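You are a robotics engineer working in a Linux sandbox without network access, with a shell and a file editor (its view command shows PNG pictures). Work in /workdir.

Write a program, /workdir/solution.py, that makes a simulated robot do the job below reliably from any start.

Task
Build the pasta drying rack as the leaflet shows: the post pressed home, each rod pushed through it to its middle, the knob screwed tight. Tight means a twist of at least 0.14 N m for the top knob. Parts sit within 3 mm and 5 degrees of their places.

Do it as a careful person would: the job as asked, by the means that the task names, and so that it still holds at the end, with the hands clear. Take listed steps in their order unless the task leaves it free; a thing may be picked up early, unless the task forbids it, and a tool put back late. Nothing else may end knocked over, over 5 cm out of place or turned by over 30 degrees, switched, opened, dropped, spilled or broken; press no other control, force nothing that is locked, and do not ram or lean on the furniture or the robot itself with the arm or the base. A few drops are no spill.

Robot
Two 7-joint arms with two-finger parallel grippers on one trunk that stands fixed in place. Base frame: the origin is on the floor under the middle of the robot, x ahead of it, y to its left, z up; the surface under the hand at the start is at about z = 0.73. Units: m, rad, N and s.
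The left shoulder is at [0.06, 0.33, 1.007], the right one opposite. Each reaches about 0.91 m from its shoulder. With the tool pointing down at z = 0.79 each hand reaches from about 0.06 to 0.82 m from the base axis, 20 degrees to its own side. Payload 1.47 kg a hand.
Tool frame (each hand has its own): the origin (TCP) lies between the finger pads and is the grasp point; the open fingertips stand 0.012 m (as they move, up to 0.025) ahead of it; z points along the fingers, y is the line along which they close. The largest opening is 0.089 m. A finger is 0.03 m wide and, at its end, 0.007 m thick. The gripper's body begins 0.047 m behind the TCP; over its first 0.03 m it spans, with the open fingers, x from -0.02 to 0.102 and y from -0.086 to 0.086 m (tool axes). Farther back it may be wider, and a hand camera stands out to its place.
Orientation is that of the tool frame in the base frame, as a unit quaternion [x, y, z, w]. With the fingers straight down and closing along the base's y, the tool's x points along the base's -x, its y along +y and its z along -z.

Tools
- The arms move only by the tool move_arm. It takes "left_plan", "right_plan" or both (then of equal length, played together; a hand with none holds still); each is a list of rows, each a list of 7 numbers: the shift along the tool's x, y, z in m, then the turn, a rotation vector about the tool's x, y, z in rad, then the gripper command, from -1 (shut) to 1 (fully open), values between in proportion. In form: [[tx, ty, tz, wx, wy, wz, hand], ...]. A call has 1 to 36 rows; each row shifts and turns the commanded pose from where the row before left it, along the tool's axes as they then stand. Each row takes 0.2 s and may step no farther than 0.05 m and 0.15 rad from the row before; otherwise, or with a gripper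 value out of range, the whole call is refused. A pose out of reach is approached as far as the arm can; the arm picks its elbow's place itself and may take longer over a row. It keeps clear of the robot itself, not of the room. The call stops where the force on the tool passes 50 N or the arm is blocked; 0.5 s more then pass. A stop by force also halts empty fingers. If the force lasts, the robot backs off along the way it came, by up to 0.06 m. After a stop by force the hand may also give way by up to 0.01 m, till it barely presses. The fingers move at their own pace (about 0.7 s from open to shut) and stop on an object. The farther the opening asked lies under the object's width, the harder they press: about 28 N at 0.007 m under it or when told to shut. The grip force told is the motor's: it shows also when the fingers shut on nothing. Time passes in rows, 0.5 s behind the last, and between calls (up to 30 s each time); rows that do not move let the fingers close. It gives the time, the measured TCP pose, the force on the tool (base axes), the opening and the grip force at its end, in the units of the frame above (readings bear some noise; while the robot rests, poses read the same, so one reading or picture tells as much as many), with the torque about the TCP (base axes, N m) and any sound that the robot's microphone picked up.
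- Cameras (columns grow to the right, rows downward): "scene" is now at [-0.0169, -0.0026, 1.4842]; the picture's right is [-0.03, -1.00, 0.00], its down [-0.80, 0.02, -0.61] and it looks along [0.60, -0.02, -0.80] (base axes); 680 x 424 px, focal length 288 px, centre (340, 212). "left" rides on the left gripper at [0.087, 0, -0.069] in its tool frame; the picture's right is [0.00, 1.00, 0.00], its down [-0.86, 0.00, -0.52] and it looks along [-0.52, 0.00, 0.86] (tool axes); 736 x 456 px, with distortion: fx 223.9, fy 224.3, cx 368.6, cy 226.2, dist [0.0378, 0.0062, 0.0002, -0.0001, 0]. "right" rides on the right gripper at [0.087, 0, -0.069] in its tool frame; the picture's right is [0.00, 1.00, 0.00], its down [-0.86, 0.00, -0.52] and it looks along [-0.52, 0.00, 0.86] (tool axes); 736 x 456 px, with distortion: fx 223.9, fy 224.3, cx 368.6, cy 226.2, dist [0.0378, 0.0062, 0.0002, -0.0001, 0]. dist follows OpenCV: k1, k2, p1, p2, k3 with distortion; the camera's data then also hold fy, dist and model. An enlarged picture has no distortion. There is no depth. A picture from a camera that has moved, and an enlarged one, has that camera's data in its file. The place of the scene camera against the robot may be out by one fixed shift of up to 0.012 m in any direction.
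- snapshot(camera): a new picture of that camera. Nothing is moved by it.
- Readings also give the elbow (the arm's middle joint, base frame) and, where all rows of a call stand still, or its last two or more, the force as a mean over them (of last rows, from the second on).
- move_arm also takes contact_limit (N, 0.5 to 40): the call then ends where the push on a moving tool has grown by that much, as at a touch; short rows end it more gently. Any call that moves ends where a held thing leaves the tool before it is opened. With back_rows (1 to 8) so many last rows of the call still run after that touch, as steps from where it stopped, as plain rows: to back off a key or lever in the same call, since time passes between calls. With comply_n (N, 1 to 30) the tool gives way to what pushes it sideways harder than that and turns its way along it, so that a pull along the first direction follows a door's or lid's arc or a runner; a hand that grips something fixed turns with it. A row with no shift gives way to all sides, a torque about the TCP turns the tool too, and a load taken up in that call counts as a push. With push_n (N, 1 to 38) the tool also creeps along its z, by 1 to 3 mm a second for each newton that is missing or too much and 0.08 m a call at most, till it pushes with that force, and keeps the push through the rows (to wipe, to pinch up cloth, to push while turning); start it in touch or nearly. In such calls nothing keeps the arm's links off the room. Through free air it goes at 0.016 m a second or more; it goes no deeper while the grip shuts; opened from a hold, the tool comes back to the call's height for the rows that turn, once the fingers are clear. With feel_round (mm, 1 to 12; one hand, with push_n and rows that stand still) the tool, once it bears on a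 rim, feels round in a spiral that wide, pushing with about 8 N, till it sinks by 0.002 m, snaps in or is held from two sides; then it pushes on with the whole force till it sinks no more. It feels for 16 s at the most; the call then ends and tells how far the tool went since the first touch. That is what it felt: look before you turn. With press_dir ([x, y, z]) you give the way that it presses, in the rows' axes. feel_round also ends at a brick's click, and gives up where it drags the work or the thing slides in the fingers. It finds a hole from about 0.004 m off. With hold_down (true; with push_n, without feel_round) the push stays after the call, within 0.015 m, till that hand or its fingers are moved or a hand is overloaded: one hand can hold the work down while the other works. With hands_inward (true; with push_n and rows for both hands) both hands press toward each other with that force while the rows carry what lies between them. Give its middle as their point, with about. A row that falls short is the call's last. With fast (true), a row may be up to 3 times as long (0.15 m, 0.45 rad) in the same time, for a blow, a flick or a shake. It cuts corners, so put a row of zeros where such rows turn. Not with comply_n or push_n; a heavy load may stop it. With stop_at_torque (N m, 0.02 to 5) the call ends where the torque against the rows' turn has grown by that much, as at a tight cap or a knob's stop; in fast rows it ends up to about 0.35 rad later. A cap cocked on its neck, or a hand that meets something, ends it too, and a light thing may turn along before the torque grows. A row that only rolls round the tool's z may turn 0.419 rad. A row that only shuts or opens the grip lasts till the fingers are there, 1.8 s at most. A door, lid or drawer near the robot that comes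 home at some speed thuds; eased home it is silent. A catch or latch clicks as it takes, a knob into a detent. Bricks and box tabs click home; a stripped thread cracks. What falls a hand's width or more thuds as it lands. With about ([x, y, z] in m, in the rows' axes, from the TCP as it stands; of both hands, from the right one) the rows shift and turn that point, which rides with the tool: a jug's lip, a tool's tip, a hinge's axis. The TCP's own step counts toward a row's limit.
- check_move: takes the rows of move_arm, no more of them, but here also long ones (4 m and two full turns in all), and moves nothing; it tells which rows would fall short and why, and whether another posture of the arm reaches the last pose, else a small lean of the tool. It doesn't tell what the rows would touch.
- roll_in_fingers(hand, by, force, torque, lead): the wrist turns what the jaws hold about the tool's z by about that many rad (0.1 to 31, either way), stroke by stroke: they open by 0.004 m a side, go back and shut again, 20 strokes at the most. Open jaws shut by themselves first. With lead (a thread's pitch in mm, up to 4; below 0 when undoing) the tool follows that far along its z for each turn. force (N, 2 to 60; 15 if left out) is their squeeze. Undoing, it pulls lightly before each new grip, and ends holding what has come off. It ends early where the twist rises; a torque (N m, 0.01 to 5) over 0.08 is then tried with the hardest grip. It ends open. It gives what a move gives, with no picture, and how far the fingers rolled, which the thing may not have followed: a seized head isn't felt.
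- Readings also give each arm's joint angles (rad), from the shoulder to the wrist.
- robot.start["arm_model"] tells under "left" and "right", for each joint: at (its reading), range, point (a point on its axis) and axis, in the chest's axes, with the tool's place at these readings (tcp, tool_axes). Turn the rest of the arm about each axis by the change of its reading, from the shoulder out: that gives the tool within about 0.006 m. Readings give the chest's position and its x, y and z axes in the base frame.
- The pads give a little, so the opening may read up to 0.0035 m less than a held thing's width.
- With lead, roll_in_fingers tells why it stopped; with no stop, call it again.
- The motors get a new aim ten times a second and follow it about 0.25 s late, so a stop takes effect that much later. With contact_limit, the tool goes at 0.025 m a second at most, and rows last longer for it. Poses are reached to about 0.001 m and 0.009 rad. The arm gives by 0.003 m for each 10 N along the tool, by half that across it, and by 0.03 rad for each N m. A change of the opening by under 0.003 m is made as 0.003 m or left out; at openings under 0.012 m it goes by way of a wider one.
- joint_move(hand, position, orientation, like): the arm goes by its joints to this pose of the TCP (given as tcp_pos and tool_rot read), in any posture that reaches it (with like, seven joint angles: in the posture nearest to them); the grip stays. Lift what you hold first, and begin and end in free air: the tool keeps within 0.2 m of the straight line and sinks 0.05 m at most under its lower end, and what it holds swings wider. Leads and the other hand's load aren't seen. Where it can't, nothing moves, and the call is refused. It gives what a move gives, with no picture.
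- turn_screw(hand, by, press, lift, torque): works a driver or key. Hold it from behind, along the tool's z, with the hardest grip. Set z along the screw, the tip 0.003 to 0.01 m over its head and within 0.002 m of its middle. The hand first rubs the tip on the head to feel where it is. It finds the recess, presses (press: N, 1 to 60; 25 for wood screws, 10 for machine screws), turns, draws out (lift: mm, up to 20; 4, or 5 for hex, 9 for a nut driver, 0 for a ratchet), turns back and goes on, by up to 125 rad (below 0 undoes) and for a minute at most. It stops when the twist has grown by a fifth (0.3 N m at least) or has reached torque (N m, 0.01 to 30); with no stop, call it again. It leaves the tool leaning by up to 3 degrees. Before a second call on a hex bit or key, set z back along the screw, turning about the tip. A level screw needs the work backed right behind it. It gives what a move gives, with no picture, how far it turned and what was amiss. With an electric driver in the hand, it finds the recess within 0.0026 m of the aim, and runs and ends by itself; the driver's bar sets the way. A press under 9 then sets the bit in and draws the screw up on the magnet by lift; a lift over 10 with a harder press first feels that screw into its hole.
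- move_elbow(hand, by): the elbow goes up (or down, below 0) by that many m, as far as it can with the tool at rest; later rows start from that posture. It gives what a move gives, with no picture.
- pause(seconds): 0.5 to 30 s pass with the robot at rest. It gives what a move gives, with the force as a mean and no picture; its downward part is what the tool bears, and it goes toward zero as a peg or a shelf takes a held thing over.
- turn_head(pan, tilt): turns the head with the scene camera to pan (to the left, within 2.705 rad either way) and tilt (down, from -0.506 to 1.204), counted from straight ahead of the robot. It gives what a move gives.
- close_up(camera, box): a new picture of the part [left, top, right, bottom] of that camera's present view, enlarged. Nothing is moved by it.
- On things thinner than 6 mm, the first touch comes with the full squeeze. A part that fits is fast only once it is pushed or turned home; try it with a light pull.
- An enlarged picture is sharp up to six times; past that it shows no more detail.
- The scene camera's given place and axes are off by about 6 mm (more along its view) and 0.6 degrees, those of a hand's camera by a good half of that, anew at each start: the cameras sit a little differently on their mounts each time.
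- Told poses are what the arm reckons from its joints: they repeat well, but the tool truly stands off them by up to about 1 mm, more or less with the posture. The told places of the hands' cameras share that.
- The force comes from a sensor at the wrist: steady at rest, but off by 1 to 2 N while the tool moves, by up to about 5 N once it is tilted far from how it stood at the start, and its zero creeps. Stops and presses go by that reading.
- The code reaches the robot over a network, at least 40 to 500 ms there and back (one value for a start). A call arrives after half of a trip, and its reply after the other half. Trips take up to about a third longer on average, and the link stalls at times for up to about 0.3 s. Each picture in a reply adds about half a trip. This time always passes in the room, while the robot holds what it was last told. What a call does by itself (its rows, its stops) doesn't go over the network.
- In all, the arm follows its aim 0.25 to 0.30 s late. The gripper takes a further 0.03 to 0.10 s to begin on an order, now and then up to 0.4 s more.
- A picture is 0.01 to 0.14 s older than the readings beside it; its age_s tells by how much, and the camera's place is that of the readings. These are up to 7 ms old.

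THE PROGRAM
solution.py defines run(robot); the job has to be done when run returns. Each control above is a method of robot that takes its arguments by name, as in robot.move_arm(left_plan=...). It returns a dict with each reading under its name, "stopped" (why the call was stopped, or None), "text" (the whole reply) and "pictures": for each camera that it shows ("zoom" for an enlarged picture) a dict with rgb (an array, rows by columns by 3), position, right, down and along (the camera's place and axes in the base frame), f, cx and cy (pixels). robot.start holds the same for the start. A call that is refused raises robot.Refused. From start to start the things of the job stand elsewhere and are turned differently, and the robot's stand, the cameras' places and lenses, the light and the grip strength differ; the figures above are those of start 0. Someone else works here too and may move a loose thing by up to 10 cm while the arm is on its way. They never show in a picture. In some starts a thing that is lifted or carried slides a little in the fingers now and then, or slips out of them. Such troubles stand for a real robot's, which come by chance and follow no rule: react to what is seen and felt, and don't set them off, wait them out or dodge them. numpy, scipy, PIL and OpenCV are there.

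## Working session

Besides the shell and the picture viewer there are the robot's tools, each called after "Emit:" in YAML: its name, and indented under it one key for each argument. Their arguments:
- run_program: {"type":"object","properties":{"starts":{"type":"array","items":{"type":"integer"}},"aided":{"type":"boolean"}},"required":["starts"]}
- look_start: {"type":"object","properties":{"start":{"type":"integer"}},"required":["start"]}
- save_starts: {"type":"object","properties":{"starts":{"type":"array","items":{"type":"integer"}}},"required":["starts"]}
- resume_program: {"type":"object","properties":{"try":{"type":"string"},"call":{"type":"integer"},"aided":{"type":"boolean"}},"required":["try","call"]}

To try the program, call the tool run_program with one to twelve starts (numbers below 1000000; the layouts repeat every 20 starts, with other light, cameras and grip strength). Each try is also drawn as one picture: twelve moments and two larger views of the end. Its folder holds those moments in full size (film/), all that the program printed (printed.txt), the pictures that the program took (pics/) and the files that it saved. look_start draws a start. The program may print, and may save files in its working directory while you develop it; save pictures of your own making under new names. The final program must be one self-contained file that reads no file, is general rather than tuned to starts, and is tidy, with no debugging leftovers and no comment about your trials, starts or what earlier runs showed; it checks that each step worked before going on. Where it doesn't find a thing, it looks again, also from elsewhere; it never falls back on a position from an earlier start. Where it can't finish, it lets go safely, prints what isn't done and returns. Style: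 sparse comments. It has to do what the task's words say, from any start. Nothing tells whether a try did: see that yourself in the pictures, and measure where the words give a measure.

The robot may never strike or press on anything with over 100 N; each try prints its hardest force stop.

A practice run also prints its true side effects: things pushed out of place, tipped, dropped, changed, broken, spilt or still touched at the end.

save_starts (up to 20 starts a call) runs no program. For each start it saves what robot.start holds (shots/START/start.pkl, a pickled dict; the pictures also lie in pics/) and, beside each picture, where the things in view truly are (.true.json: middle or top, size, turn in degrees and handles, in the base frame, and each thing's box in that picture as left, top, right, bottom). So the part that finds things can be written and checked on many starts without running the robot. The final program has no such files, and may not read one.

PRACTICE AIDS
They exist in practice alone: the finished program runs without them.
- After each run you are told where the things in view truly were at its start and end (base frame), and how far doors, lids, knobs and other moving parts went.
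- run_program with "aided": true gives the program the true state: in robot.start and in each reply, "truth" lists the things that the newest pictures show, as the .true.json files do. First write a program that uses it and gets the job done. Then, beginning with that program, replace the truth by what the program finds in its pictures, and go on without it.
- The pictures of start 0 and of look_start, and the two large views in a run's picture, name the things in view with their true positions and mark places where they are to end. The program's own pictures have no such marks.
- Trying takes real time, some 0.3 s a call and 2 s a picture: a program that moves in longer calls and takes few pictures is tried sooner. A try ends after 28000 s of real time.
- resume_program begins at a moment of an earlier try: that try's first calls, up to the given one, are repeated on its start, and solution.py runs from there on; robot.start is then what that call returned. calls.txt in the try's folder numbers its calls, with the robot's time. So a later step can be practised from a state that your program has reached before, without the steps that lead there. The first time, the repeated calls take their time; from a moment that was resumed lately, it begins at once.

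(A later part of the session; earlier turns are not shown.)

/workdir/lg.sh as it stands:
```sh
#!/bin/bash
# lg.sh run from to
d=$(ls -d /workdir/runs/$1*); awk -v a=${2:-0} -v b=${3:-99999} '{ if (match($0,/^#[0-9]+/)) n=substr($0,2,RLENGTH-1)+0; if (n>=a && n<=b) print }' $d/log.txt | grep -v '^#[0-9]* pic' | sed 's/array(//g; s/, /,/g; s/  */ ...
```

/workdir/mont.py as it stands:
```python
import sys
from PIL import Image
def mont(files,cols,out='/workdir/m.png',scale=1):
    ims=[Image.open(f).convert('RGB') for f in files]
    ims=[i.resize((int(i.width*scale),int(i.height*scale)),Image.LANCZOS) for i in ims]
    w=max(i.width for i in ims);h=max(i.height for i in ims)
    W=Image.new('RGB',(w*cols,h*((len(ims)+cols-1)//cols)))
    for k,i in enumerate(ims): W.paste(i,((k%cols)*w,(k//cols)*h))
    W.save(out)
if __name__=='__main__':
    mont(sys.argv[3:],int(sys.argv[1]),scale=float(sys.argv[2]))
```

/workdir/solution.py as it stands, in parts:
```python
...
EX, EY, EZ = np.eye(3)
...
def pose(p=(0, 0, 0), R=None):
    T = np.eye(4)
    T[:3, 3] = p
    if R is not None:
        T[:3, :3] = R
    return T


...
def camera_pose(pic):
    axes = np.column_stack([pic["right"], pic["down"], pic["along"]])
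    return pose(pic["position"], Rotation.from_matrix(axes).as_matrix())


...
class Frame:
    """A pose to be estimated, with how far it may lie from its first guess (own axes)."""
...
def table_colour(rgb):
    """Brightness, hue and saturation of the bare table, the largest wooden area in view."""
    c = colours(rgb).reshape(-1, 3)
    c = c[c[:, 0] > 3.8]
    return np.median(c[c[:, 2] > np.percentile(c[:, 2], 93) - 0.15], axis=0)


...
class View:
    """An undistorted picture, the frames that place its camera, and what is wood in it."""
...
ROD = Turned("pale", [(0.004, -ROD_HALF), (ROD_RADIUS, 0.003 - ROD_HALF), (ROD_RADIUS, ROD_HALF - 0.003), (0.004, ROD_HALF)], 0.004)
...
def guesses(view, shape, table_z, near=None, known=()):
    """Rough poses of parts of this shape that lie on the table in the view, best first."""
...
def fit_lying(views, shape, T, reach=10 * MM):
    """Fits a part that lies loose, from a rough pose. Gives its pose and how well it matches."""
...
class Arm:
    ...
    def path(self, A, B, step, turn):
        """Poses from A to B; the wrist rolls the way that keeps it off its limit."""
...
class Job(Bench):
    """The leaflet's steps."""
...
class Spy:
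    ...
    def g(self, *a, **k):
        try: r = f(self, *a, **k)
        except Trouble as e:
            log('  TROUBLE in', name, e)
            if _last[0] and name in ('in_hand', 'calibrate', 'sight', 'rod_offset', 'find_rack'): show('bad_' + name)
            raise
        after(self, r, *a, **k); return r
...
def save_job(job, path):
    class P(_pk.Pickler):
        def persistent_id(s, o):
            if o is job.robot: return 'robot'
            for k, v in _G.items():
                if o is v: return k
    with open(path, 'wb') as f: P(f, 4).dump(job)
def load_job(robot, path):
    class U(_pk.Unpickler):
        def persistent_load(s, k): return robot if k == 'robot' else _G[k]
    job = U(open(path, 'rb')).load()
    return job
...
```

```bash
cd /workdir && cat > /tmp/t.py <<'EOF'
import sys,pickle,time
sys.path.insert(0,'/workdir')
import solution as S
from solution import *
st=pickle.load(open('/workdir/shots/0/start.pkl','rb'))
pic=st['pictures']['left']
v=View(pic,[Frame(camera_pose(pic),0.0005,0.001),Frame(np.eye(4))],table_colour(pic['rgb']))
t=time.time();g=guesses(v,ROD,0.73);print(len(g),time.time()-t)
for T in g[:3]:
    t=time.time();r=fit_lying([v],ROD,T@pose(EZ*0.05));print(r[0][:3,3],r[1],time.time()-t)
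class R: 
    start=st; Refused=Exception
j=Job(Spy(R()));save_job(j,'/tmp/a.pkl');print(load_job(None,'/tmp/a.pkl').left.tcp)
EOF
python3 /tmp/t.py; ls -la /tmp/a.pkl
```

```text
11 0.8232793807983398
[0.5907 0.3367 0.7506] 0.9585798816568047 0.05753970146179199
[0.5935 0.3082 0.7436] 0.9235294117647059 0.06065511703491211
[0.5898 0.3671 0.7523] 0.9464285714285714 0.054976463317871094
[[-1.      0.      0.      0.425 ]
 [ 0.      1.      0.      0.183 ]
 [ 0.      0.     -1.      1.0367]
 [ 0.      0.      0.      1.    ]]
-rw-r--r-- 1 agent agent 2887562 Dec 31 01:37 /tmp/a.pkl
```

Emit:
run_program:
  starts: [7,0,1]
  aided: true

```text
start 7: the program ran to its end; ended at 380 s after 230 calls; force stops 0; side effects: pasta post is still touched; picture: runs/015_start7/film.png
truly, at the start (base frame, m): lower rack foot middle [0.52, -0.096, 0.745], turned -89.0 degrees; notched cross foot middle [0.516, -0.421, 0.753], turned -90.0 degrees; drying rod middle [0.49, 0.364, 0.754], turned 0.0 degrees; drying rod middle [0.49, 0.334, 0.754], turned 0.0 degrees; drying rod middle [0.49, 0.304, 0.754], turned 0.0 degrees; drying rod middle [0.49, 0.274, 0.754], turned 0.0 degrees; drying rod middle [0.49, 0.244, 0.754], turned 0.0 degrees; drying rod middle [0.49, 0.214, 0.754], turned 0.0 degrees; drying rod middle [0.49, 0.186, 0.754], turned 0.0 degrees; drying rod middle [0.49, 0.154, 0.754], turned 0.0 degrees; drying rod middle [0.49, 0.124, 0.754], turned 0.0 degrees; drilled post middle [0.479, -0.328, 0.762], turned -90.0 degrees; top knob middle [0.349, -0.452, 0.753], turned -105.0 degrees; post board middle [0.476, -0.366, 0.744], turned -90.0 degrees; rod board middle [0.49, 0.245, 0.741], turned -90.0 degrees; pasta rack leaflet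 middle [0.854, -0.044, 0.863], turned -91.0 degrees
truly, at the end (base frame, m): lower rack foot middle [0.482, -0.072, 0.745], turned -23.0 degrees; notched cross foot middle [0.482, -0.072, 0.745], turned -22.0 degrees; drying rod middle [0.49, 0.364, 0.754], turned 0.0 degrees; drying rod middle [0.49, 0.334, 0.754], turned 0.0 degrees; drying rod middle [0.49, 0.304, 0.754], turned 0.0 degrees; drying rod middle [0.49, 0.274, 0.754], turned 0.0 degrees; drying rod middle [0.49, 0.244, 0.754], turned 0.0 degrees; drying rod middle [0.49, 0.214, 0.754], turned 0.0 degrees; drying rod middle [0.49, 0.186, 0.754], turned 0.0 degrees; drying rod middle [0.484, -0.089, 0.901], turned 98.0 degrees; drying rod middle [0.482, -0.071, 0.882], turned 77.0 degrees; drilled post middle [0.482, -0.072, 0.903], turned -22.0 degrees; top knob middle [0.349, -0.452, 0.753], turned -105.0 degrees; rod board middle [0.49, 0.245, 0.741], turned -90.0 degrees; pasta rack leaflet middle [0.854, -0.044, 0.863], turned -91.0 degrees; post board middle [0.476, -0.366, 0.744], turned -90.0 degrees
push rod 2 to its middle: the rod is not where it was left
not done: push rod 2 to its middle; put in rod 3; push rod 3 to its middle; put in rod 4; push rod 4 to its middle; put in rod 5; push rod 5 to its middle; put in rod 6; push rod 6 to its middle; put in rod 7; push rod 7 to its middle; put in rod 8; push rod 8 to its middle; put in rod 9; push rod 9 to its middle

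start 0: the program ran to its end; ended at 41 s after 20 calls; force stops 0; side effects: none; picture: runs/015_start0/film.png
truly, at the start (base frame, m): lower rack foot middle [0.62, -0.104, 0.745], turned -96.0 degrees; notched cross foot middle [0.637, -0.467, 0.751], turned 111.0 degrees; drying rod middle [0.59, 0.364, 0.754], turned 0.0 degrees; drying rod middle [0.59, 0.334, 0.754], turned 0.0 degrees; drying rod middle [0.59, 0.304, 0.754], turned 0.0 degrees; drying rod middle [0.59, 0.274, 0.754], turned 0.0 degrees; drying rod middle [0.59, 0.244, 0.754], turned 0.0 degrees; drying rod middle [0.59, 0.214, 0.754], turned 0.0 degrees; drying rod middle [0.59, 0.186, 0.754], turned 0.0 degrees; drying rod middle [0.59, 0.154, 0.754], turned 0.0 degrees; drying rod middle [0.59, 0.124, 0.754], turned 0.0 degrees; drilled post middle [0.608, -0.307, 0.762], turned -90.0 degrees; top knob middle [0.426, -0.388, 0.75], turned 50.0 degrees; rod board middle [0.59, 0.245, 0.741], turned -90.0 degrees; post board middle [0.605, -0.345, 0.744], turned -90.0 degrees
truly, at the end (base frame, m): lower rack foot middle [0.553, -0.056, 0.745], turned 179.0 degrees; notched cross foot middle [0.637, -0.467, 0.751], turned 111.0 degrees; drying rod middle [0.59, 0.364, 0.754], turned 0.0 degrees; drying rod middle [0.59, 0.334, 0.754], turned 0.0 degrees; drying rod middle [0.59, 0.304, 0.754], turned 0.0 degrees; drying rod middle [0.59, 0.274, 0.754], turned 0.0 degrees; drying rod middle [0.59, 0.244, 0.754], turned 0.0 degrees; drying rod middle [0.59, 0.214, 0.754], turned 0.0 degrees; drying rod middle [0.59, 0.186, 0.754], turned 0.0 degrees; drying rod middle [0.59, 0.154, 0.754], turned 0.0 degrees; drying rod middle [0.59, 0.124, 0.754], turned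 0.0 degrees; drilled post middle [0.608, -0.307, 0.762], turned -90.0 degrees; top knob middle [0.426, -0.388, 0.75], turned 50.0 degrees; post board middle [0.605, -0.345, 0.744], turned -90.0 degrees; rod board middle [0.59, 0.245, 0.741], turned -90.0 degrees; pasta rack leaflet middle [0.953, -0.061, 0.863], turned -90.0 degrees
lay the lower foot: the lower foot has slipped
not done: lay the lower foot; fit the cross foot; stand the post in the feet; press the post home; put in rod 1; push rod 1 to its middle; put in rod 2; push rod 2 to its middle; put in rod 3; push rod 3 to its middle; put in rod 4; push rod 4 to its middle; put in rod 5; push rod 5 to its middle; put in rod 6; push rod 6 to its middle; put in rod 7; push rod 7 to its middle; put in rod 8; push rod 8 to its middle; put in rod 9; push rod 9 to its middle

start 1: the program ran to its end; ended at 223 s after 125 calls; force stops 0; side effects: pasta post is still touched; picture: runs/015_start1/film.png
truly, at the start (base frame, m): lower rack foot middle [0.477, 0.029, 0.745], turned -97.0 degrees; notched cross foot middle [0.507, -0.374, 0.751], turned -54.0 degrees; drying rod middle [0.44, 0.464, 0.754], turned 0.0 degrees; drying rod middle [0.44, 0.434, 0.754], turned 0.0 degrees; drying rod middle [0.44, 0.404, 0.754], turned 0.0 degrees; drying rod middle [0.44, 0.374, 0.754], turned 0.0 degrees; drying rod middle [0.44, 0.344, 0.754], turned 0.0 degrees; drying rod middle [0.44, 0.314, 0.754], turned 0.0 degrees; drying rod middle [0.44, 0.286, 0.754], turned 0.0 degrees; drying rod middle [0.44, 0.254, 0.754], turned 0.0 degrees; drying rod middle [0.44, 0.224, 0.754], turned 0.0 degrees; drilled post middle [0.458, -0.207, 0.762], turned -90.0 degrees; top knob middle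 [0.289, -0.147, 0.753], turned -88.0 degrees; rod board middle [0.44, 0.345, 0.741], turned -90.0 degrees; post board middle [0.455, -0.245, 0.744], turned -90.0 degrees
truly, at the end (base frame, m): lower rack foot middle [0.463, 0.036, 0.745], turned 175.0 degrees; notched cross foot middle [0.463, 0.037, 0.745], turned -5.0 degrees; drying rod middle [0.44, 0.464, 0.754], turned 0.0 degrees; drying rod middle [0.44, 0.434, 0.754], turned 0.0 degrees; drying rod middle [0.44, 0.404, 0.754], turned 0.0 degrees; drying rod middle [0.44, 0.374, 0.754], turned 0.0 degrees; drying rod middle [0.44, 0.344, 0.754], turned 0.0 degrees; drying rod middle [0.44, 0.314, 0.754], turned 0.0 degrees; drying rod middle [0.44, 0.286, 0.754], turned 0.0 degrees; drying rod middle [0.44, 0.254, 0.754], turned 0.0 degrees; drying rod middle [0.44, 0.224, 0.754], turned 0.0 degrees; drilled post middle [0.463, 0.036, 0.903], turned -5.0 degrees; top knob middle [0.289, -0.147, 0.753], turned -89.0 degrees; rod board middle [0.44, 0.345, 0.741], turned -90.0 degrees; pasta rack leaflet middle [0.77, 0.035, 0.863], turned -90.0 degrees; post board middle [0.455, -0.245, 0.744], turned -90.0 degrees
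press the post home: the right hand fell short by 0.040 m (stopped in row 2 (right hand): the held thing left the tool; the commanded pose is now the measured one)
not done: press the post home; put in rod 1; push rod 1 to its middle; put in rod 2; push rod 2 to its middle; put in rod 3; push rod 3 to its middle; put in rod 4; push rod 4 to its middle; put in rod 5; push rod 5 to its middle; put in rod 6; push rod 6 to its middle; put in rod 7; push rod 7 to its middle; put in rod 8; push rod 8 to its middle; put in rod 9; push rod 9 to its middle
```

```bash
cd /workdir; grep '==' runs/015*/log.txt; ./lg.sh 015_start7 100 230 250
```

```text
runs/015_start0/log.txt:== step 0 lay the lower foot after call 0 cpu 0 wall 0
runs/015_start0/log.txt:== end cpu 4 wall 38
runs/015_start1/log.txt:== step 0 lay the lower foot after call 0 cpu 1 wall 0
runs/015_start1/log.txt:== step 1 fit the cross foot after call 49 cpu 5 wall 77
runs/015_start1/log.txt:== step 2 stand the post in the feet after call 79 cpu 8 wall 126
runs/015_start1/log.txt:== step 3 press the post home after call 115 cpu 11 wall 189
runs/015_start1/log.txt:== end cpu 12 wall 209
runs/015_start7/log.txt:== step 0 lay the lower foot after call 0 cpu 0 wall 0
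runs/015_start7/log.txt:== step 1 fit the cross foot after call 54 cpu 5 wall 84
runs/015_start7/log.txt:== step 2 stand the post in the feet after call 84 cpu 8 wall 129
runs/015_start7/log.txt:== step 3 press the post home after call 119 cpu 11 wall 196
runs/015_start7/log.txt:== step 4 put in rod 1 after call 130 cpu 12 wall 215
runs/015_start7/log.txt:== step 5 push rod 1 to its middle after call 160 cpu 15 wall 290
runs/015_start7/log.txt:== step 6 put in rod 2 after call 174 cpu 15 wall 337
runs/015_start7/log.txt:== step 7 push rod 2 to its middle after call 204 cpu 17 wall 412
runs/015_start7/log.txt:== end cpu 19 wall 488
#100 t=171.1 R n=3 p=[0.4793,-0.0739,0.9486] F=[-0.1,0.21,-1.89] T=[-0.01,0.01,-0.01] op=0.0353/28.2 q=[1.8,-1.8,-1.8,2.5,-0.7,0.2,-1.2] ey=-0.59 
 trim [-0.25 0.26 0.12 -0.2 -0.17 -0.04]
#101 t=174.4 L n=13 p=[0.3756,0.0792,0.8358] F=[0.29,-0.54,-0.73] T=[0.0,0.01,-0.02] op=0.0092/0.1 q=[1.8,-0.3,-1.3,2.7,0.2,0.3,0.4] ey=0.39 
 sight: held moved [ 0.38 -0.14 0.91 -0.19 -0.33 -0.09] rack [480.74 -71.54 729.02 -0.15 -0.03 175.04]
 d009 sight [[0.91,0.94,0.89],[0.82,0.97,0.96]]
#104 t=176.3 R n=3 p=[0.4791,-0.075,0.9394] F=[-0.35,-0.13,-2.03] T=[-0.02,0.01,-0.03] op=0.0353/27.7 q=[1.8,-1.8,-1.8,2.5,-0.7,0.2,-1.2] ey=-0.59 
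#105 t=177.6 R n=3 p=[0.4793,-0.074,0.9401] F=[-0.25,-0.14,-2.15] T=[0.03,0.0,-0.03] op=0.0353/28.2 q=[1.8,-1.8,-1.8,2.5,-0.7,0.2,-1.2] ey=-0.59 
#106 t=178.9 R n=3 p=[0.4782,-0.075,0.9395] F=[-0.09,-0.13,-1.82] T=[-0.02,0.01,0.0] op=0.0353/28.1 q=[1.8,-1.8,-1.8,2.5,-0.7,0.2,-1.2] ey=-0.59 
#107 t=180.2 R n=3 p=[0.4794,-0.0742,0.9394] F=[-0.02,-0.28,-1.95] T=[0.0,0.0,0.0] op=0.0353/27.8 q=[1.8,-1.8,-1.8,2.5,-0.7,0.2,-1.2] ey=-0.59 
 trim [-0.31 0.39 0.3 -0.06 -0.01 0.22]
 sight: held moved [0.26 0.69 0.03 0.42 0.1 0.04] rack [480.73 -71.86 728.9 -0.06 0.05 175.02]
 d010 sight [[0.89,0.94,0.94],[0.79,0.96,0.96]]
#110 t=182.2 R n=3 p=[0.4803,-0.0751,0.9379] F=[-0.1,0.04,-1.82] T=[-0.03,0.02,-0.01] op=0.0353/27.5 q=[1.8,-1.9,-1.8,2.5,-0.7,0.2,-1.2] ey=-0.59 
#111 t=183.5 R n=3 p=[0.4793,-0.0748,0.9387] F=[-0.16,0.01,-1.82] T=[-0.02,0.01,-0.02] op=0.0353/27.9 q=[1.8,-1.9,-1.8,2.5,-0.7,0.2,-1.2] ey=-0.59 
#112 t=184.8 R n=3 p=[0.4793,-0.0748,0.9385] F=[0.18,0.1,-1.69] T=[-0.03,0.02,0.03] op=0.0353/27.3 q=[1.8,-1.8,-1.8,2.5,-0.7,0.2,-1.2] ey=-0.59 
#113 t=186.1 R n=3 p=[0.4804,-0.0749,0.9382] F=[0.0,0.02,-1.78] T=[-0.03,0.0,0.0] op=0.0353/27.4 q=[1.8,-1.9,-1.8,2.5,-0.7,0.2,-1.2] ey=-0.59 
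 trim [-0.15 0.73 0.26 -0.01 0.11 0.07]
#114 t=189.9 R n=16 contact_limit=5 p=[0.48,-0.0747,0.9117] F=[-0.1,0.1,0.7] T=[-0.05,0.03,-0.01] op=0.0353/27.3 q=[1.8,-1.9,-1.9,2.5,-0.7,0.2,-1.3] ey=-0.59 ['stopped in row 16 (right hand): touch']
#115 t=192.6 R n=10 push_n=25 press_dir=[-1. -0. -0.01] p=[0.4803,-0.0745,0.9105] F=[1.51,-0.68,20.1] T=[-0.1,0.39,-0.02] op=0.0353/27.9 q=[1.8,-1.9,-1.9,2.5,-0.7,0.2,-1.3] ey=-0.59 ['heard: snap']
 mate end [1.94 0.56 0.65 0.06 0.39 0.15]
#116 t=194.7 R n=1 p=[0.4803,-0.0744,0.9105] F=[-0.18,-0.23,0.31] T=[-0.01,0.01,-0.03] op=0.0888/0.0 q=[1.8,-1.9,-1.9,2.5,-0.7,0.2,-1.3] ey=-0.59 
#117 t=196.6 R n=2 p=[0.4681,-0.1334,0.8985] F=[-0.1,0.2,0.3] T=[-0.03,0.01,-0.02] op=0.0888/0.1 q=[1.5,-1.8,-1.9,2.6,-0.5,0.4,-1.5] ey=-0.61 
#118 t=198.2 R n=1 p=[0.4683,-0.1338,0.9087] F=[-0.1,0.1,0.1] T=[0.0,0.01,-0.02] op=0.0888/0.0 q=[1.5,-1.8,-1.9,2.6,-0.5,0.4,-1.5] ey=-0.61 
#119 t=199.9 R n=4 p=[0.4404,-0.2709,0.9063] F=[0.0,0.2,0.3] T=[-0.03,0.02,-0.01] op=0.0888/0.0 q=[1.1,-1.8,-1.9,2.5,-0.3,0.8,-1.6] ey=-0.61 
== step 3 press the post home after call 119 cpu 11 wall 196
#120 t=203.7 L n=15 p=[0.3887,0.4498,1.0506] F=[-0.1,-0.1,0.0] T=[0.02,-0.02,-0.02] op=0.0092/0.0 q=[0.9,-0.8,-0.9,2.2,-0.6,1.6,0.2] ey=0.51 
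#121 t=204.6 L n=1 p=[0.3899,0.4494,1.0493] F=[-0.1,0.0,-0.3] T=[0.0,-0.02,-0.01] op=0.0092/0.1 q=[0.9,-0.8,-0.9,2.2,-0.6,1.6,0.2] ey=0.51 
#122 t=209.1 R n=19 p=[0.3904,-0.4504,1.0489] F=[0.7,0.5,0.3] T=[-0.08,0.1,0.0] op=0.0888/0.0 q=[0.6,-0.6,-0.7,2.2,-0.4,1.4,0.0] ey=-0.44 
#123 t=210.2 joint_move R n=0 p=[0.3901,-0.4506,1.0488] F=[0.6,-0.2,0.4] T=[0.03,0.08,0.01] op=0.0888/0.1 q=[0.9,-0.8,-0.9,2.2,-0.6,1.6,0.2] ey=-0.50 
 find rack [480.49 -70.48 730.3 0.28 0.19 174.95]
 d011 rack [[0.88,0.95,0.92]]
#126 t=215.5 R n=15 p=[0.4816,-0.0699,1.1098] F=[0.5,0.1,0.2] T=[-0.01,0.06,0.0] op=0.0149/0.0 q=[0.9,0.1,-0.4,1.5,0.0,1.5,2.0] ey=-0.29 
#127 t=218.0 R n=8 contact_limit=4 p=[0.482,-0.0695,1.0862] F=[-0.1,-0.1,0.9] T=[-0.01,0.03,0.01] op=0.0145/0.0 q=[0.9,0.1,-0.4,1.6,0.0,1.5,2.0] ey=-0.29 ['stopped in row 8 (right hand): touch']
#128 t=221.1 R n=12 push_n=38 p=[0.4825,-0.0689,1.086] F=[-4.72,-2.76,31.28] T=[-0.47,0.54,0.0] op=0.0155/2.5 q=[0.9,0.1,-0.4,1.6,0.0,1.4,2.0] ey=-0.29 
#129 t=222.0 R n=1 p=[0.4809,-0.0699,1.0997] F=[0.6,0.7,0.2] T=[-0.08,0.08,0.0] op=0.0149/0.0 q=[0.9,0.1,-0.4,1.6,0.0,1.5,2.0] ey=-0.28 
#130 t=222.9 R n=1 p=[0.4815,-0.0701,1.1236] F=[0.2,0.4,0.2] T=[-0.05,0.02,0.0] op=0.0149/0.1 q=[0.9,0.1,-0.4,1.5,0.0,1.6,2.0] ey=-0.28 
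== step 4 put in rod 1 after call 130 cpu 12 wall 215
#131 t=224.0 R n=2 p=[0.4818,-0.07,1.1087] F=[0.2,0.3,0.3] T=[-0.03,0.02,0.0] op=0.0653/0.1 q=[0.9,0.1,-0.4,1.5,0.0,1.5,2.0] ey=-0.29 
#132 t=227.1 R n=4 contact_limit=6 p=[0.4818,-0.0698,1.0479] F=[0.5,0.1,0.1] T=[0.0,0.07,0.01] op=0.0653/0.1 q=[0.9,0.1,-0.3,1.7,0.0,1.3,2.0] ey=-0.29 
#133 t=228.4 R n=3 p=[0.4818,-0.0698,1.0482] F=[0.47,0.08,0.03] T=[0.0,0.05,0.01] op=0.0653/0.0 q=[0.9,0.1,-0.3,1.7,0.0,1.3,2.0] ey=-0.29 
 trim [ 0.02 -0.21 0.09 -0.24 -0.09 0.01]
#134 t=229.7 R n=1 p=[0.4815,-0.0698,1.0483] F=[-0.24,-0.06,0.42] T=[0.05,0.04,0.01] op=0.0356/27.4 q=[0.9,0.1,-0.3,1.7,0.0,1.3,2.0] ey=-0.29 
#135 t=231.0 R n=3 p=[0.4815,-0.0698,1.0483] F=[-0.9,-0.4,3.4] T=[-0.01,0.12,0.02] op=0.0356/27.8 q=[0.9,0.1,-0.3,1.7,0.0,1.3,2.0] ey=-0.29 
#136 t=232.0 R n=2 p=[0.4813,-0.0698,1.0483] F=[-1.0,-0.6,6.8] T=[-0.07,0.46,0.02] op=0.0356/27.7 q=[0.9,0.1,-0.3,1.7,0.0,1.3,2.0] ey=-0.29 
#137 t=233.1 R n=2 p=[0.4816,-0.0695,1.0483] F=[-3.3,-1.1,9.9] T=[-0.11,0.5,-0.01] op=0.0356/27.8 q=[0.9,0.1,-0.3,1.7,0.0,1.3,2.0] ey=-0.29 
#139 t=237.0 L n=10 p=[0.4207,0.1263,0.9521] F=[-0.2,-0.1,0.2] T=[0.02,-0.03,-0.01] op=0.0191/0.1 q=[1.2,-0.4,-0.6,2.5,-0.5,0.8,1.0] ey=0.41 
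 examine rod ([490.75,124.05,753.83, 69.49, 69.6 , 69.19]),[0.4908,0.1241,0.7538]))
#142 t=240.1 L n=5 p=[0.4836,0.1232,0.8396] F=[-0.4,-0.3,-0.2] T=[0.05,-0.04,-0.01] op=0.0191/0.1 q=[1.1,0.4,-0.7,2.0,0.4,1.1,0.1] ey=0.21 
#144 t=244.1 L n=5 contact_limit=6 p=[0.4687,0.1231,0.7708] F=[-0.3,-0.3,-0.8] T=[0.06,-0.02,-0.03] op=0.0191/0.1 q=[1.1,0.5,-0.7,2.1,0.5,0.9,0.1] ey=0.19 
#145 t=245.1 L n=1 p=[0.4685,0.1233,0.7706] F=[-0.14,0.33,-0.33] T=[0.05,-0.02,-0.07] op=0.0116/27.5 q=[1.1,0.5,-0.7,2.1,0.5,0.9,0.1] ey=0.19 
 held [ 24.71 -0.34 12.32 -77.66 77.48 -63.41]
 d012 take [[0.96],[0.95]]
#146 t=250.4 L n=23 p=[0.4673,0.0997,0.9] F=[0.0,0.2,-0.6] T=[-0.03,-0.01,-0.01] op=0.0116/27.7 q=[1.3,0.0,-0.9,2.3,0.3,0.8,1.9] ey=0.30 
#147 t=251.8 L n=3 p=[0.4672,0.0998,0.9001] F=[-0.13,-0.05,-0.53] T=[0.02,-0.02,-0.01] op=0.0116/27.7 q=[1.3,0.0,-0.9,2.3,0.3,0.8,1.9] ey=0.30 
 sight: held moved [-0. 0.81 -0.91 0.23 0.31 -0.01] rack [481.65 -71.96 729.7 0.31 0.27 174.91]
 d013 sight [[0.94,0.85,0.62,0.9],[0.88,0.0,0.64,0.83],[0.89,0.96,0.94,0.87]]
#151 t=254.4 L n=4 p=[0.4702,0.0821,0.8981] F=[-0.14,-0.24,-0.53] T=[0.0,-0.02,-0.01] op=0.0116/27.7 q=[1.3,0.1,-0.8,2.2,0.3,0.8,1.9] ey=0.28 
 sight: held moved [-0.12 -0.26 0.08 -0.12 0.08 -0.01] rack [481.65 -72. 729.59 0.28 0.28 174.85]
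 d014 sight [[0.95,0.86,0.46,0.86],[0.93,0.0,0.44,0.91],[0.81,0.96,0.94,0.88]]
#155 t=256.7 L n=3 p=[0.4698,0.0783,0.8984] F=[-0.22,-0.19,-0.49] T=[0.02,-0.03,-0.01] op=0.0116/27.7 q=[1.3,0.1,-0.8,2.2,0.3,0.8,1.9] ey=0.28 
#156 t=258.2 L n=3 p=[0.4697,0.0795,0.8982] F=[-0.14,-0.09,-0.49] T=[0.01,-0.04,-0.01] op=0.0116/28.1 q=[1.3,0.1,-0.8,2.2,0.3,0.8,1.9] ey=0.28 
#157 t=259.5 L n=3 p=[0.4697,0.0784,0.8985] F=[-0.18,-0.12,-0.45] T=[-0.01,-0.05,0.0] op=0.0116/27.7 q=[1.3,0.1,-0.8,2.2,0.3,0.8,1.9] ey=0.28 
#158 t=260.8 L n=3 p=[0.4698,0.0795,0.8973] F=[-0.22,-0.09,-0.52] T=[0.01,-0.01,-0.01] op=0.0116/27.8 q=[1.3,0.1,-0.8,2.2,0.3,0.8,1.9] ey=0.28 
 trim [ 0.63 0.29 0.63 0.13 -0.07 -0.13]
#159 t=265.6 L n=21 contact_limit=3 p=[0.4731,0.0334,0.8981] F=[-0.25,-0.02,-0.48] T=[-0.01,-0.05,0.0] op=0.0116/28.0 q=[1.3,0.2,-0.8,2.1,0.4,0.8,1.9] ey=0.25 
#160 t=267.4 L n=5 contact_limit=3 p=[0.4735,0.0286,0.8981] F=[-0.12,-0.08,-0.47] T=[-0.01,-0.04,-0.01] op=0.0116/27.9 q=[1.3,0.2,-0.8,2.1,0.4,0.8,1.9] ey=0.25 
== step 5 push rod 1 to its middle after call 160 cpu 15 wall 290
#161 t=268.4 L n=1 p=[0.4743,0.0284,0.8982] F=[-0.17,-0.03,-0.31] T=[-0.01,-0.04,0.0] op=0.0277/0.1 q=[1.3,0.2,-0.8,2.1,0.4,0.8,1.9] ey=0.25 
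#162 t=271.3 L n=11 p=[0.4614,0.1754,0.8833] F=[-0.27,0.01,-0.42] T=[0.02,-0.04,0.0] op=0.0277/0.1 q=[1.2,-0.1,-1.0,2.4,0.2,0.7,1.8] ey=0.34 
 rod offset [ -0.1 -2.89 121.3 1.55 -0.07 -0. ] at [0.4721 0.0489 0.8783] rack [481.37 -72.36 728.97 0.46 0.27 174.82] true [0.472,0.05,0.879] [0.482,-0.071,0.903]
 d015 offset [[0.7,0.73,0.88,0.79],[0.88,0.96,0.95,0.94]]
#165 t=273.4 L n=1 p=[0.4611,0.1754,0.8833] F=[-0.22,-0.13,-0.2] T=[0.03,-0.03,-0.02] op=0.0116/27.7 q=[1.2,-0.1,-1.0,2.4,0.2,0.7,1.8] ey=0.34 
#166 t=275.4 L n=7 p=[0.4615,0.1749,0.8901] F=[-0.17,-0.17,-0.55] T=[0.07,-0.03,-0.01] op=0.0116/28.3 q=[1.2,-0.1,-0.9,2.4,0.1,0.8,1.9] ey=0.34 
#167 t=280.3 L n=21 contact_limit=3 p=[0.4655,0.1308,0.8901] F=[-0.23,-0.11,-0.43] T=[0.03,-0.01,-0.02] op=0.0116/28.4 q=[1.3,-0.0,-0.9,2.3,0.3,0.8,1.9] ey=0.31 
#168 t=285.2 L n=21 contact_limit=3 p=[0.4691,0.0868,0.8903] F=[-0.26,-0.14,-0.44] T=[0.04,-0.03,-0.01] op=0.0116/27.5 q=[1.3,0.1,-0.8,2.2,0.3,0.8,1.9] ey=0.28 
#169 t=289.1 L n=16 contact_limit=3 p=[0.4715,0.0547,0.8899] F=[-0.29,-0.17,-0.41] T=[0.08,-0.03,0.0] op=0.0116/27.6 q=[1.3,0.2,-0.8,2.2,0.4,0.8,1.9] ey=0.26 
#170 t=290.2 L n=1 p=[0.4714,0.0547,0.89] F=[-0.3,-0.11,-0.26] T=[0.05,-0.04,0.0] op=0.0284/0.1 q=[1.3,0.2,-0.8,2.2,0.4,0.8,1.9] ey=0.26 
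#171 t=291.7 L n=4 p=[0.4711,0.0548,0.8893] F=[-0.24,-0.18,-0.25] T=[0.01,-0.03,-0.01] op=0.0284/0.0 q=[1.3,0.2,-0.8,2.2,0.4,0.8,1.9] ey=0.26 
 rod offset [ 0.05 0.09 0.28 -0.15 0.02 0. ] at [ 0.4818 -0.0714 0.8814] rack [481.26 -72.07 728.77 0.36 0.26 174.94] true [0.482,-0.07,0.882] [0.482,-0.071,0.903]
 d016 offset [[0.94,0.85,0.74,0.86],[0.88,0.96,0.94,0.9]]
#174 t=293.9 L n=4 p=[0.463,0.1542,0.8889] F=[-0.2,0.0,0.0] T=[0.0,-0.04,-0.01] op=0.0284/0.1 q=[1.2,-0.1,-0.9,2.4,0.2,0.8,1.9] ey=0.33 
== step 6 put in rod 2 after call 174 cpu 15 wall 337
#175 t=295.4 R n=1 p=[0.4818,-0.0699,1.0482] F=[0.28,0.15,0.3] T=[-0.02,0.06,0.01] op=0.0479/0.0 q=[0.9,0.1,-0.3,1.8,0.0,1.3,2.0] ey=-0.29 
#176 t=297.1 R n=5 p=[0.4839,-0.0712,1.0427] F=[0.32,0.36,0.43] T=[-0.03,0.03,0.01] op=0.0479/0.1 q=[0.9,0.1,-0.3,1.8,0.0,1.3,1.7] ey=-0.29 
#177 t=298.4 R n=3 p=[0.4815,-0.0709,1.0465] F=[0.43,0.23,0.46] T=[-0.01,0.07,0.01] op=0.0479/0.1 q=[0.9,0.1,-0.3,1.8,0.0,1.3,1.7] ey=-0.29 
#178 t=299.7 R n=3 p=[0.4831,-0.0716,1.0466] F=[0.67,0.36,0.22] T=[-0.05,0.1,0.0] op=0.0479/0.0 q=[0.9,0.1,-0.3,1.7,0.0,1.3,1.7] ey=-0.29 
#179 t=301.0 R n=3 p=[0.483,-0.0708,1.0478] F=[0.6,0.23,0.3] T=[-0.01,0.09,0.0] op=0.0479/0.1 q=[0.9,0.1,-0.3,1.7,0.0,1.3,1.7] ey=-0.29 
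#180 t=302.3 R n=3 p=[0.482,-0.0711,1.0465] F=[0.69,0.21,0.5] T=[-0.02,0.1,0.0] op=0.0479/0.1 q=[0.9,0.1,-0.3,1.8,0.0,1.3,1.7] ey=-0.29 
 trim [-0.32 0.55 0.26 0.19 -0.12 -0.07]
#181 t=303.6 R n=1 p=[0.482,-0.0711,1.0465] F=[0.49,0.13,0.61] T=[-0.02,0.1,0.0] op=0.0356/27.2 q=[0.9,0.1,-0.3,1.8,0.0,1.3,1.7] ey=-0.29 
#182 t=305.6 R n=7 p=[0.482,-0.0716,1.0464] F=[0.1,0.0,3.6] T=[-0.08,0.14,0.19] op=0.0356/27.8 q=[0.9,0.1,-0.3,1.8,0.0,1.3,2.0] ey=-0.29 
#183 t=309.2 L n=14 p=[0.418,0.1254,0.9524] F=[-0.1,-0.2,0.2] T=[0.02,-0.01,-0.02] op=0.0191/0.0 q=[1.3,-0.4,-0.6,2.5,-0.6,0.8,1.0] ey=0.42 
 examine rod ([489.95,153.75,753.75, 69.08, 69.25, 69.47]),[0.49 ,0.1538,0.7537]))
#186 t=312.5 L n=5 p=[0.482,0.1543,0.8384] F=[-0.3,-0.2,-0.5] T=[0.03,-0.02,-0.02] op=0.0191/0.1 q=[1.2,0.4,-0.9,2.1,0.4,1.1,0.1] ey=0.21 
#188 t=316.3 L n=4 contact_limit=6 p=[0.4677,0.1543,0.7704] F=[0.0,-0.1,-0.4] T=[0.03,0.01,-0.02] op=0.0191/0.0 q=[1.1,0.5,-0.8,2.1,0.6,0.9,-0.0] ey=0.18 
#189 t=317.4 L n=1 p=[0.4677,0.1543,0.7705] F=[-0.07,-0.14,-0.37] T=[0.03,-0.01,-0.01] op=0.0116/27.9 q=[1.1,0.5,-0.8,2.1,0.6,0.9,-0.0] ey=0.18 
 held [ 25.05 0.87 11.92 -77.78 77.63 -63.14]
 d017 take [[0.96],[0.95]]
#190 t=322.9 L n=24 p=[0.4663,0.0995,0.9167] F=[-0.3,-0.1,-0.6] T=[0.0,-0.04,-0.01] op=0.0116/27.8 q=[1.4,-0.0,-0.9,2.2,0.2,0.8,2.0] ey=0.31 
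#191 t=324.2 L n=3 p=[0.4665,0.0998,0.917] F=[-0.16,-0.08,-0.53] T=[0.02,-0.01,-0.01] op=0.0116/27.6 q=[1.4,-0.0,-0.9,2.2,0.2,0.8,2.0] ey=0.31 
 sight: held moved [ 1.26 -0.2 0.39 0.37 0.51 0.1 ] rack [481.53 -72.46 729.46 0.3 0.24 157.46]
 d018 sight [[0.91,0.83,0.68,0.79],[0.59,0.33,0.79,0.9],[0.94,0.81,0.97,0.81]]
#195 t=326.8 L n=4 p=[0.4619,0.0805,0.9183] F=[-0.13,-0.22,-0.45] T=[-0.01,-0.01,-0.02] op=0.0116/27.9 q=[1.4,-0.0,-0.9,2.2,0.2,0.8,2.0] ey=0.31 
 sight: held moved [-0.33 0.15 0.21 -0.17 -0.01 -0.03] rack [481.61 -72.06 729.77 0.3 0.21 157.45]
 d019 sight [[0.93,0.85,0.72,0.84],[0.67,0.0,0.77,0.9],[0.93,0.85,0.95,0.85]]
#199 t=329.3 L n=3 p=[0.4624,0.0767,0.9178] F=[-0.18,-0.24,-0.53] T=[0.0,-0.02,-0.01] op=0.0116/27.6 q=[1.4,0.0,-0.9,2.2,0.2,0.8,2.0] ey=0.30 
#200 t=330.6 L n=3 p=[0.4632,0.0768,0.919] F=[-0.04,-0.07,-0.4] T=[-0.02,0.02,-0.03] op=0.0116/28.5 q=[1.4,-0.0,-0.9,2.2,0.2,0.8,2.0] ey=0.31 
#201 t=331.9 L n=3 p=[0.4633,0.0758,0.918] F=[-0.23,-0.2,-0.37] T=[0.01,-0.05,-0.01] op=0.0116/27.7 q=[1.4,0.0,-0.9,2.2,0.2,0.8,2.1] ey=0.30 
#202 t=333.1 L n=3 p=[0.4632,0.0758,0.918] F=[-0.19,-0.18,-0.33] T=[0.03,-0.03,-0.01] op=0.0116/28.0 q=[1.4,0.0,-0.9,2.2,0.2,0.8,2.1] ey=0.30 
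 trim [-0.39 0.16 0.38 -0.13 0.12 0.04]
#203 t=338.1 L n=21 contact_limit=3 p=[0.4685,0.0309,0.9182] F=[-0.12,-0.18,-0.46] T=[0.0,-0.02,-0.01] op=0.0116/28.0 q=[1.5,0.1,-0.9,2.1,0.4,0.8,2.0] ey=0.26 
#204 t=339.8 L n=5 contact_limit=3 p=[0.4691,0.0259,0.9183] F=[-0.21,-0.15,-0.41] T=[0.0,-0.02,-0.01] op=0.0116/27.7 q=[1.5,0.2,-0.9,2.1,0.4,0.8,2.0] ey=0.26 
== step 7 push rod 2 to its middle after call 204 cpu 17 wall 412
#205 t=340.9 L n=1 p=[0.4692,0.0258,0.9184] F=[-0.21,-0.14,-0.16] T=[0.04,0.0,-0.01] op=0.0277/0.0 q=[1.4,0.2,-0.9,2.1,0.4,0.9,2.0] ey=0.25 
#206 t=343.7 L n=11 p=[0.4499,0.1739,0.9035] F=[-0.23,-0.03,-0.14] T=[0.02,-0.01,-0.02] op=0.0277/0.0 q=[1.3,-0.3,-1.0,2.4,-0.0,0.8,2.0] ey=0.39 
 rod offset [ 0.11 -3. 121.27 1.7 -0.04 -0. ] at [0.4664 0.048 0.8986] rack [481.81 -72.48 729.7 0.29 0.2 157.59] true [0.466,0.048,0.898] [0.482,-0.072,0.903]
 d020 offset [[0.84,0.86,0.85,0.85],[0.93,0.91,0.94,0.87]]
#209 t=345.6 L n=1 p=[0.4499,0.1739,0.9035] F=[-0.15,-0.25,-0.16] T=[0.06,-0.03,0.0] op=0.0116/28.0 q=[1.3,-0.3,-1.0,2.4,-0.0,0.8,2.0] ey=0.39 
#210 t=347.7 L n=7 p=[0.4502,0.1735,0.9097] F=[0.22,0.28,-0.67] T=[0.11,-0.04,0.15] op=0.0116/28.0 q=[1.3,-0.2,-1.0,2.4,-0.0,0.8,2.0] ey=0.38 
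#211 t=352.6 L n=21 contact_limit=3 p=[0.4556,0.1292,0.9103] F=[0.91,0.2,-0.33] T=[0.03,0.01,0.18] op=0.0116/28.1 q=[1.4,-0.1,-0.9,2.3,0.1,0.8,2.0] ey=0.35 
#212 t=357.7 L n=22 contact_limit=3 p=[0.4617,0.0852,0.9104] F=[0.71,0.15,-0.59] T=[0.06,0.01,0.11] op=0.0116/27.1 q=[1.4,-0.0,-0.9,2.2,0.2,0.8,2.0] ey=0.31 
#213 t=361.8 L n=17 contact_limit=3 p=[0.4659,0.0537,0.9096] F=[0.53,0.07,-0.44] T=[0.02,0.0,0.06] op=0.0116/27.7 q=[1.4,0.1,-0.9,2.2,0.3,0.8,2.0] ey=0.28 
#214 t=362.9 L n=1 p=[0.4658,0.0537,0.9096] F=[0.13,-0.09,-0.2] T=[0.01,0.0,-0.01] op=0.0284/0.0 q=[1.4,0.1,-0.9,2.2,0.3,0.8,2.0] ey=0.28 
#215 t=364.4 L n=4 p=[0.4647,0.0538,0.9096] F=[-0.13,-0.15,-0.21] T=[0.03,-0.01,-0.01] op=0.0284/0.2 q=[1.4,0.1,-0.9,2.2,0.3,0.8,2.0] ey=0.28 
 rod offset [ 0.15 -0.04 9.27 -0.21 -0.17 -0. ] at [ 0.4806 -0.063 0.901 ] rack [481.38 -72.51 728.96 0.23 0.19 157.48] true [0.482,-0.071,0.901] [0.482,-0.072,0.903]
 d021 offset [[0.93,0.89,0.73,0.86],[0.92,0.85,0.96,0.84]]
#218 t=366.5 L n=1 p=[0.4646,0.0538,0.9095] F=[-0.1,-0.16,-0.22] T=[0.06,-0.04,0.0] op=0.0116/27.5 q=[1.4,0.1,-0.9,2.2,0.3,0.8,2.0] ey=0.28 
#219 t=368.5 L n=7 contact_limit=3 p=[0.4657,0.0442,0.9094] F=[0.87,0.22,-0.11] T=[0.04,0.0,0.09] op=0.0116/28.1 q=[1.4,0.1,-0.9,2.2,0.3,0.8,2.0] ey=0.27 
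#220 t=369.8 L n=1 p=[0.4657,0.0442,0.9094] F=[0.18,-0.14,-0.27] T=[0.03,-0.02,-0.01] op=0.0284/0.0 q=[1.4,0.1,-0.9,2.2,0.3,0.8,2.0] ey=0.27 
#221 t=371.3 L n=4 p=[0.4641,0.0523,0.9087] F=[-0.06,-0.23,-0.14] T=[0.06,0.0,-0.01] op=0.0284/0.1 q=[1.4,0.1,-0.9,2.2,0.3,0.8,2.0] ey=0.28 
 rod offset [ 0.15 0.04 9.06 -0.35 0.39 0. ] at [ 0.4805 -0.063 0.9009] rack [481.39 -72.24 728.86 0.19 0.18 157.46] true [0.483,-0.081,0.901] [0.482,-0.072,0.903]
 d022 offset [[0.93,0.86,0.71,0.79],[0.91,0.85,0.95,0.81]]
#224 t=373.4 L n=1 p=[0.4645,0.0524,0.9088] F=[0.85,-0.4,-0.18] T=[0.06,0.03,0.15] op=0.0116/28.0 q=[1.4,0.1,-0.9,2.2,0.3,0.8,2.0] ey=0.28 
#225 t=375.0 L n=7 contact_limit=3 p=[0.4652,0.0459,0.909] F=[0.7,-0.5,-0.1] T=[0.03,-0.02,0.07] op=0.0116/27.5 q=[1.4,0.1,-0.9,2.2,0.3,0.8,2.0] ey=0.27 ['stopped in row 5 (left hand): touch']
#226 t=376.9 L n=6 contact_limit=3 p=[0.4657,0.0447,0.9089] F=[-0.15,-0.26,-0.09] T=[0.0,0.0,-0.03] op=0.0116/28.0 q=[1.4,0.1,-0.8,2.2,0.3,0.8,2.0] ey=0.27 
#227 t=378.0 L n=1 p=[0.4657,0.0447,0.9089] F=[-0.12,-0.17,-0.16] T=[0.03,0.0,-0.01] op=0.0284/0.2 q=[1.4,0.1,-0.8,2.2,0.3,0.8,2.0] ey=0.27 
#228 t=379.5 L n=4 p=[0.4657,0.0556,0.9088] F=[-0.1,-0.1,-0.12] T=[0.04,-0.02,-0.01] op=0.0284/0.0 q=[1.4,0.1,-0.9,2.2,0.3,0.8,2.0] ey=0.28 
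 TROUBLE in rod_offset the rod is not where it was left
 d023 bad_rod_offset [[0.93,0.88,0.68,0.56],[0.94,0.84,0.96,0.86]]
== end cpu 19 wall 488
```

```bash
cd /workdir && ./lg.sh 015_start0 0 30 230; ./lg.sh 015_start1 108 130 230; ls runs/015_start0/*.jpg; python3 mont.py 2 0.8 runs/015_start7/d021_offset_0.jpg runs/015_start7/d021_offset_1.jpg runs/015_start0/d001_take_1.jpg runs/015_start0/d002_bad_in_hand_0.jpg
```

```text
== step 0 lay the lower foot after call 0 cpu 0 wall 0
#1 t=5.5 L n=23 p=[0.3899,0.4495,1.0508] F=[0.1,-0.1,0.0] T=[0.0,0.02,0.0] op=0.0888/0.1 q=[-0.1,-0.4,-0.2,2.2,-0.1,1.4,-0.3] ey=0.33 
#2 t=7.7 joint_move L n=0 p=[0.3902,0.4501,1.0498] F=[-0.1,0.0,-0.2] T=[0.01,-0.01,-0.01] op=0.0888/0.0 q=[0.8,-0.7,-0.8,2.2,-0.5,1.5,0.2] ey=0.48 
#3 t=13.2 R n=23 p=[0.3903,-0.45,1.0493] F=[-0.3,0.0,0.2] T=[0.0,-0.05,-0.01] op=0.0888/0.2 q=[0.1,-0.5,-0.4,2.2,-0.2,1.4,-0.2] ey=-0.36 
#4 t=15.1 joint_move R n=0 p=[0.3898,-0.4503,1.0502] F=[-0.2,-0.2,0.0] T=[0.04,-0.04,-0.01] op=0.0888/0.1 q=[0.8,-0.7,-0.8,2.2,-0.5,1.5,0.2] ey=-0.48 
#12 t=25.2 R n=12 p=[0.6091,-0.1868,0.9231] F=[-0.6,-0.5,0.1] T=[0.06,-0.09,-0.03] op=0.0888/0.1 q=[2.2,-0.8,-1.7,1.9,-0.6,1.0,-0.9] ey=-0.48 
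 examine lower foot ([ 619.66,-107.04, 725.52, -0.74, -0.29, 84.09]),[ 0.6195,-0.107 , 0.7405]))
#15 t=29.2 R n=4 p=[0.6141,-0.1507,0.8221] F=[-0.6,0.0,0.2] T=[0.01,-0.1,-0.01] op=0.0888/0.0 q=[2.6,-0.9,-2.1,1.7,-0.8,1.1,-0.6] ey=-0.40 
#17 t=33.6 R n=4 contact_limit=6 p=[0.6148,-0.1514,0.7531] F=[-0.3,-0.5,0.2] T=[0.07,-0.06,0.01] op=0.0888/0.1 q=[2.7,-1.0,-2.2,1.7,-0.9,1.0,-0.6] ey=-0.40 
#18 t=35.7 R n=1 p=[0.6149,-0.1514,0.754] F=[-0.64,0.31,1.79] T=[0.06,0.02,-0.07] op=0.046/27.6 q=[2.7,-1.0,-2.2,1.7,-0.9,1.0,-0.6] ey=-0.40 
 held [ 44.51 0.04 27.66 179.82 0.03 -0.06]
 d001 take [[0.97],[0.95]]
#19 t=40.0 R n=16 p=[0.5107,-0.0568,0.8073] F=[-0.7,-0.4,0.1] T=[0.07,-0.12,0.0] op=0.0032/3.0 q=[2.8,-0.6,-2.2,2.0,-0.7,0.9,1.1] ey=-0.35 ['stopped in row 16 (right hand): the held thing left the tool; the commanded pose is now t
 TROUBLE in in_hand the lower foot has slipped
 d002 bad_in_hand [[0.43]]
== end cpu 4 wall 38
#108 t=183.4 R n=3 p=[0.4603,0.0331,0.937] F=[-0.8,-0.26,-1.34] T=[-0.07,0.01,-0.08] op=0.0351/27.7 q=[2.2,-1.7,-1.8,2.5,-0.3,-0.2,-1.5] ey=-0.54 
#109 t=184.8 R n=3 p=[0.4594,0.0329,0.9376] F=[-0.78,-0.49,-1.25] T=[-0.11,0.02,-0.1] op=0.0351/28.1 q=[2.2,-1.7,-1.8,2.5,-0.3,-0.2,-1.5] ey=-0.54 
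 trim [ 0.17 -0.49 -0.22 -0.06 -0.1 0.24]
#110 t=188.8 R n=16 contact_limit=5 p=[0.4599,0.0328,0.9104] F=[-0.9,-0.2,1.1] T=[-0.11,0.11,-0.07] op=0.0351/28.0 q=[2.2,-1.8,-1.9,2.5,-0.4,-0.2,-1.6] ey=-0.54 ['stopped in row 16 (right hand): touch']
#111 t=191.6 R n=10 push_n=25 press_dir=[-1. -0.02 -0.02] p=[0.4612,0.0328,0.9067] F=[0.83,-0.1,18.9] T=[0.06,0.42,-0.31] op=0.0356/27.5 q=[2.2,-1.8,-1.9,2.5,-0.4,-0.1,-1.6] ey=-0.54 ['heard: snap']
 mate end [-0.97 1.28 -0.01 -0.11 0.79 -0.08]
#112 t=193.8 R n=1 p=[0.4619,0.0327,0.9066] F=[-0.76,-0.28,0.77] T=[-0.09,0.02,-0.13] op=0.0883/0.1 q=[2.2,-1.8,-1.9,2.5,-0.4,-0.2,-1.6] ey=-0.54 
#113 t=195.2 R n=2 p=[0.4496,-0.0261,0.8936] F=[-0.8,-0.1,0.2] T=[-0.02,0.01,-0.1] op=0.0883/0.1 q=[1.9,-1.8,-1.9,2.6,-0.4,0.0,-1.6] ey=-0.58 
#114 t=196.1 R n=1 p=[0.45,-0.0261,0.9052] F=[-0.7,0.1,0.5] T=[-0.05,0.03,-0.09] op=0.0883/0.2 q=[1.9,-1.8,-1.9,2.6,-0.4,0.0,-1.6] ey=-0.58 
#115 t=198.5 R n=4 p=[0.4252,-0.1637,0.9009] F=[-0.7,-0.3,0.7] T=[-0.1,0.02,-0.08] op=0.0883/0.1 q=[1.3,-1.8,-2.0,2.7,-0.4,0.5,-1.7] ey=-0.62 
== step 3 press the post home after call 115 cpu 11 wall 189
#116 t=201.6 L n=12 p=[0.3906,0.4512,1.0493] F=[0.3,-0.1,0.1] T=[0.02,0.03,0.0] op=0.0092/0.1 q=[0.9,-0.8,-0.9,2.2,-0.6,1.6,0.2] ey=0.50 
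#117 t=207.2 R n=20 p=[0.3913,-0.45,1.0486] F=[0.2,0.0,-0.2] T=[0.0,0.03,0.01] op=0.0883/0.1 q=[0.6,-0.6,-0.7,2.2,-0.4,1.4,0.0] ey=-0.44 
#118 t=208.4 joint_move R n=0 p=[0.3902,-0.4499,1.0489] F=[0.0,0.0,-0.1] T=[0.01,0.0,0.01] op=0.0883/0.0 q=[0.8,-0.7,-0.8,2.2,-0.5,1.5,0.2] ey=-0.48 
 find rack [461.87 35.1 731.4 0.01 0.41 -4.41]
 d011 rack [[0.92,0.91,0.96]]
#121 t=214.3 R n=17 p=[0.466,0.0353,1.1128] F=[0.3,0.1,-0.5] T=[-0.01,0.03,0.0] op=0.0153/0.1 q=[0.9,0.3,-0.2,1.3,0.1,1.6,2.2] ey=-0.24 
#122 t=215.5 R n=2 p=[0.4646,0.0338,1.1108] F=[0.2,-0.2,-0.2] T=[0.03,0.04,0.01] op=0.0153/0.0 q=[0.9,0.3,-0.2,1.3,0.1,1.6,2.2] ey=-0.24 
#123 t=218.1 R n=8 contact_limit=4 p=[0.4645,0.034,1.0859] F=[0.1,0.2,0.1] T=[-0.02,0.03,0.01] op=0.0153/0.0 q=[0.9,0.2,-0.2,1.4,0.1,1.5,2.2] ey=-0.24 ['stopped in row 8 (right hand): touch']
#124 t=222.0 R n=12 push_n=38 p=[0.4642,0.0349,1.0857] F=[-5.58,-3.53,32.18] T=[-0.46,0.64,0.17] op=0.0148/1.1 q=[0.9,0.2,-0.2,1.4,0.0,1.5,2.2] ey=-0.24 
#125 t=223.3 R n=2 p=[0.4659,0.0356,1.0858] F=[0.5,0.0,1.3] T=[-0.01,0.0,0.01] op=0.0148/0.0 q=[0.9,0.3,-0.2,1.4,0.0,1.5,2.2] ey=-0.24 ['stopped in row 2 (right hand): the held thing left the tool; the commanded pose is now the me
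== end cpu 12 wall 209
runs/015_start0/d001_take_0.jpg
runs/015_start0/d001_take_1.jpg
runs/015_start0/d002_bad_in_hand_0.jpg
```

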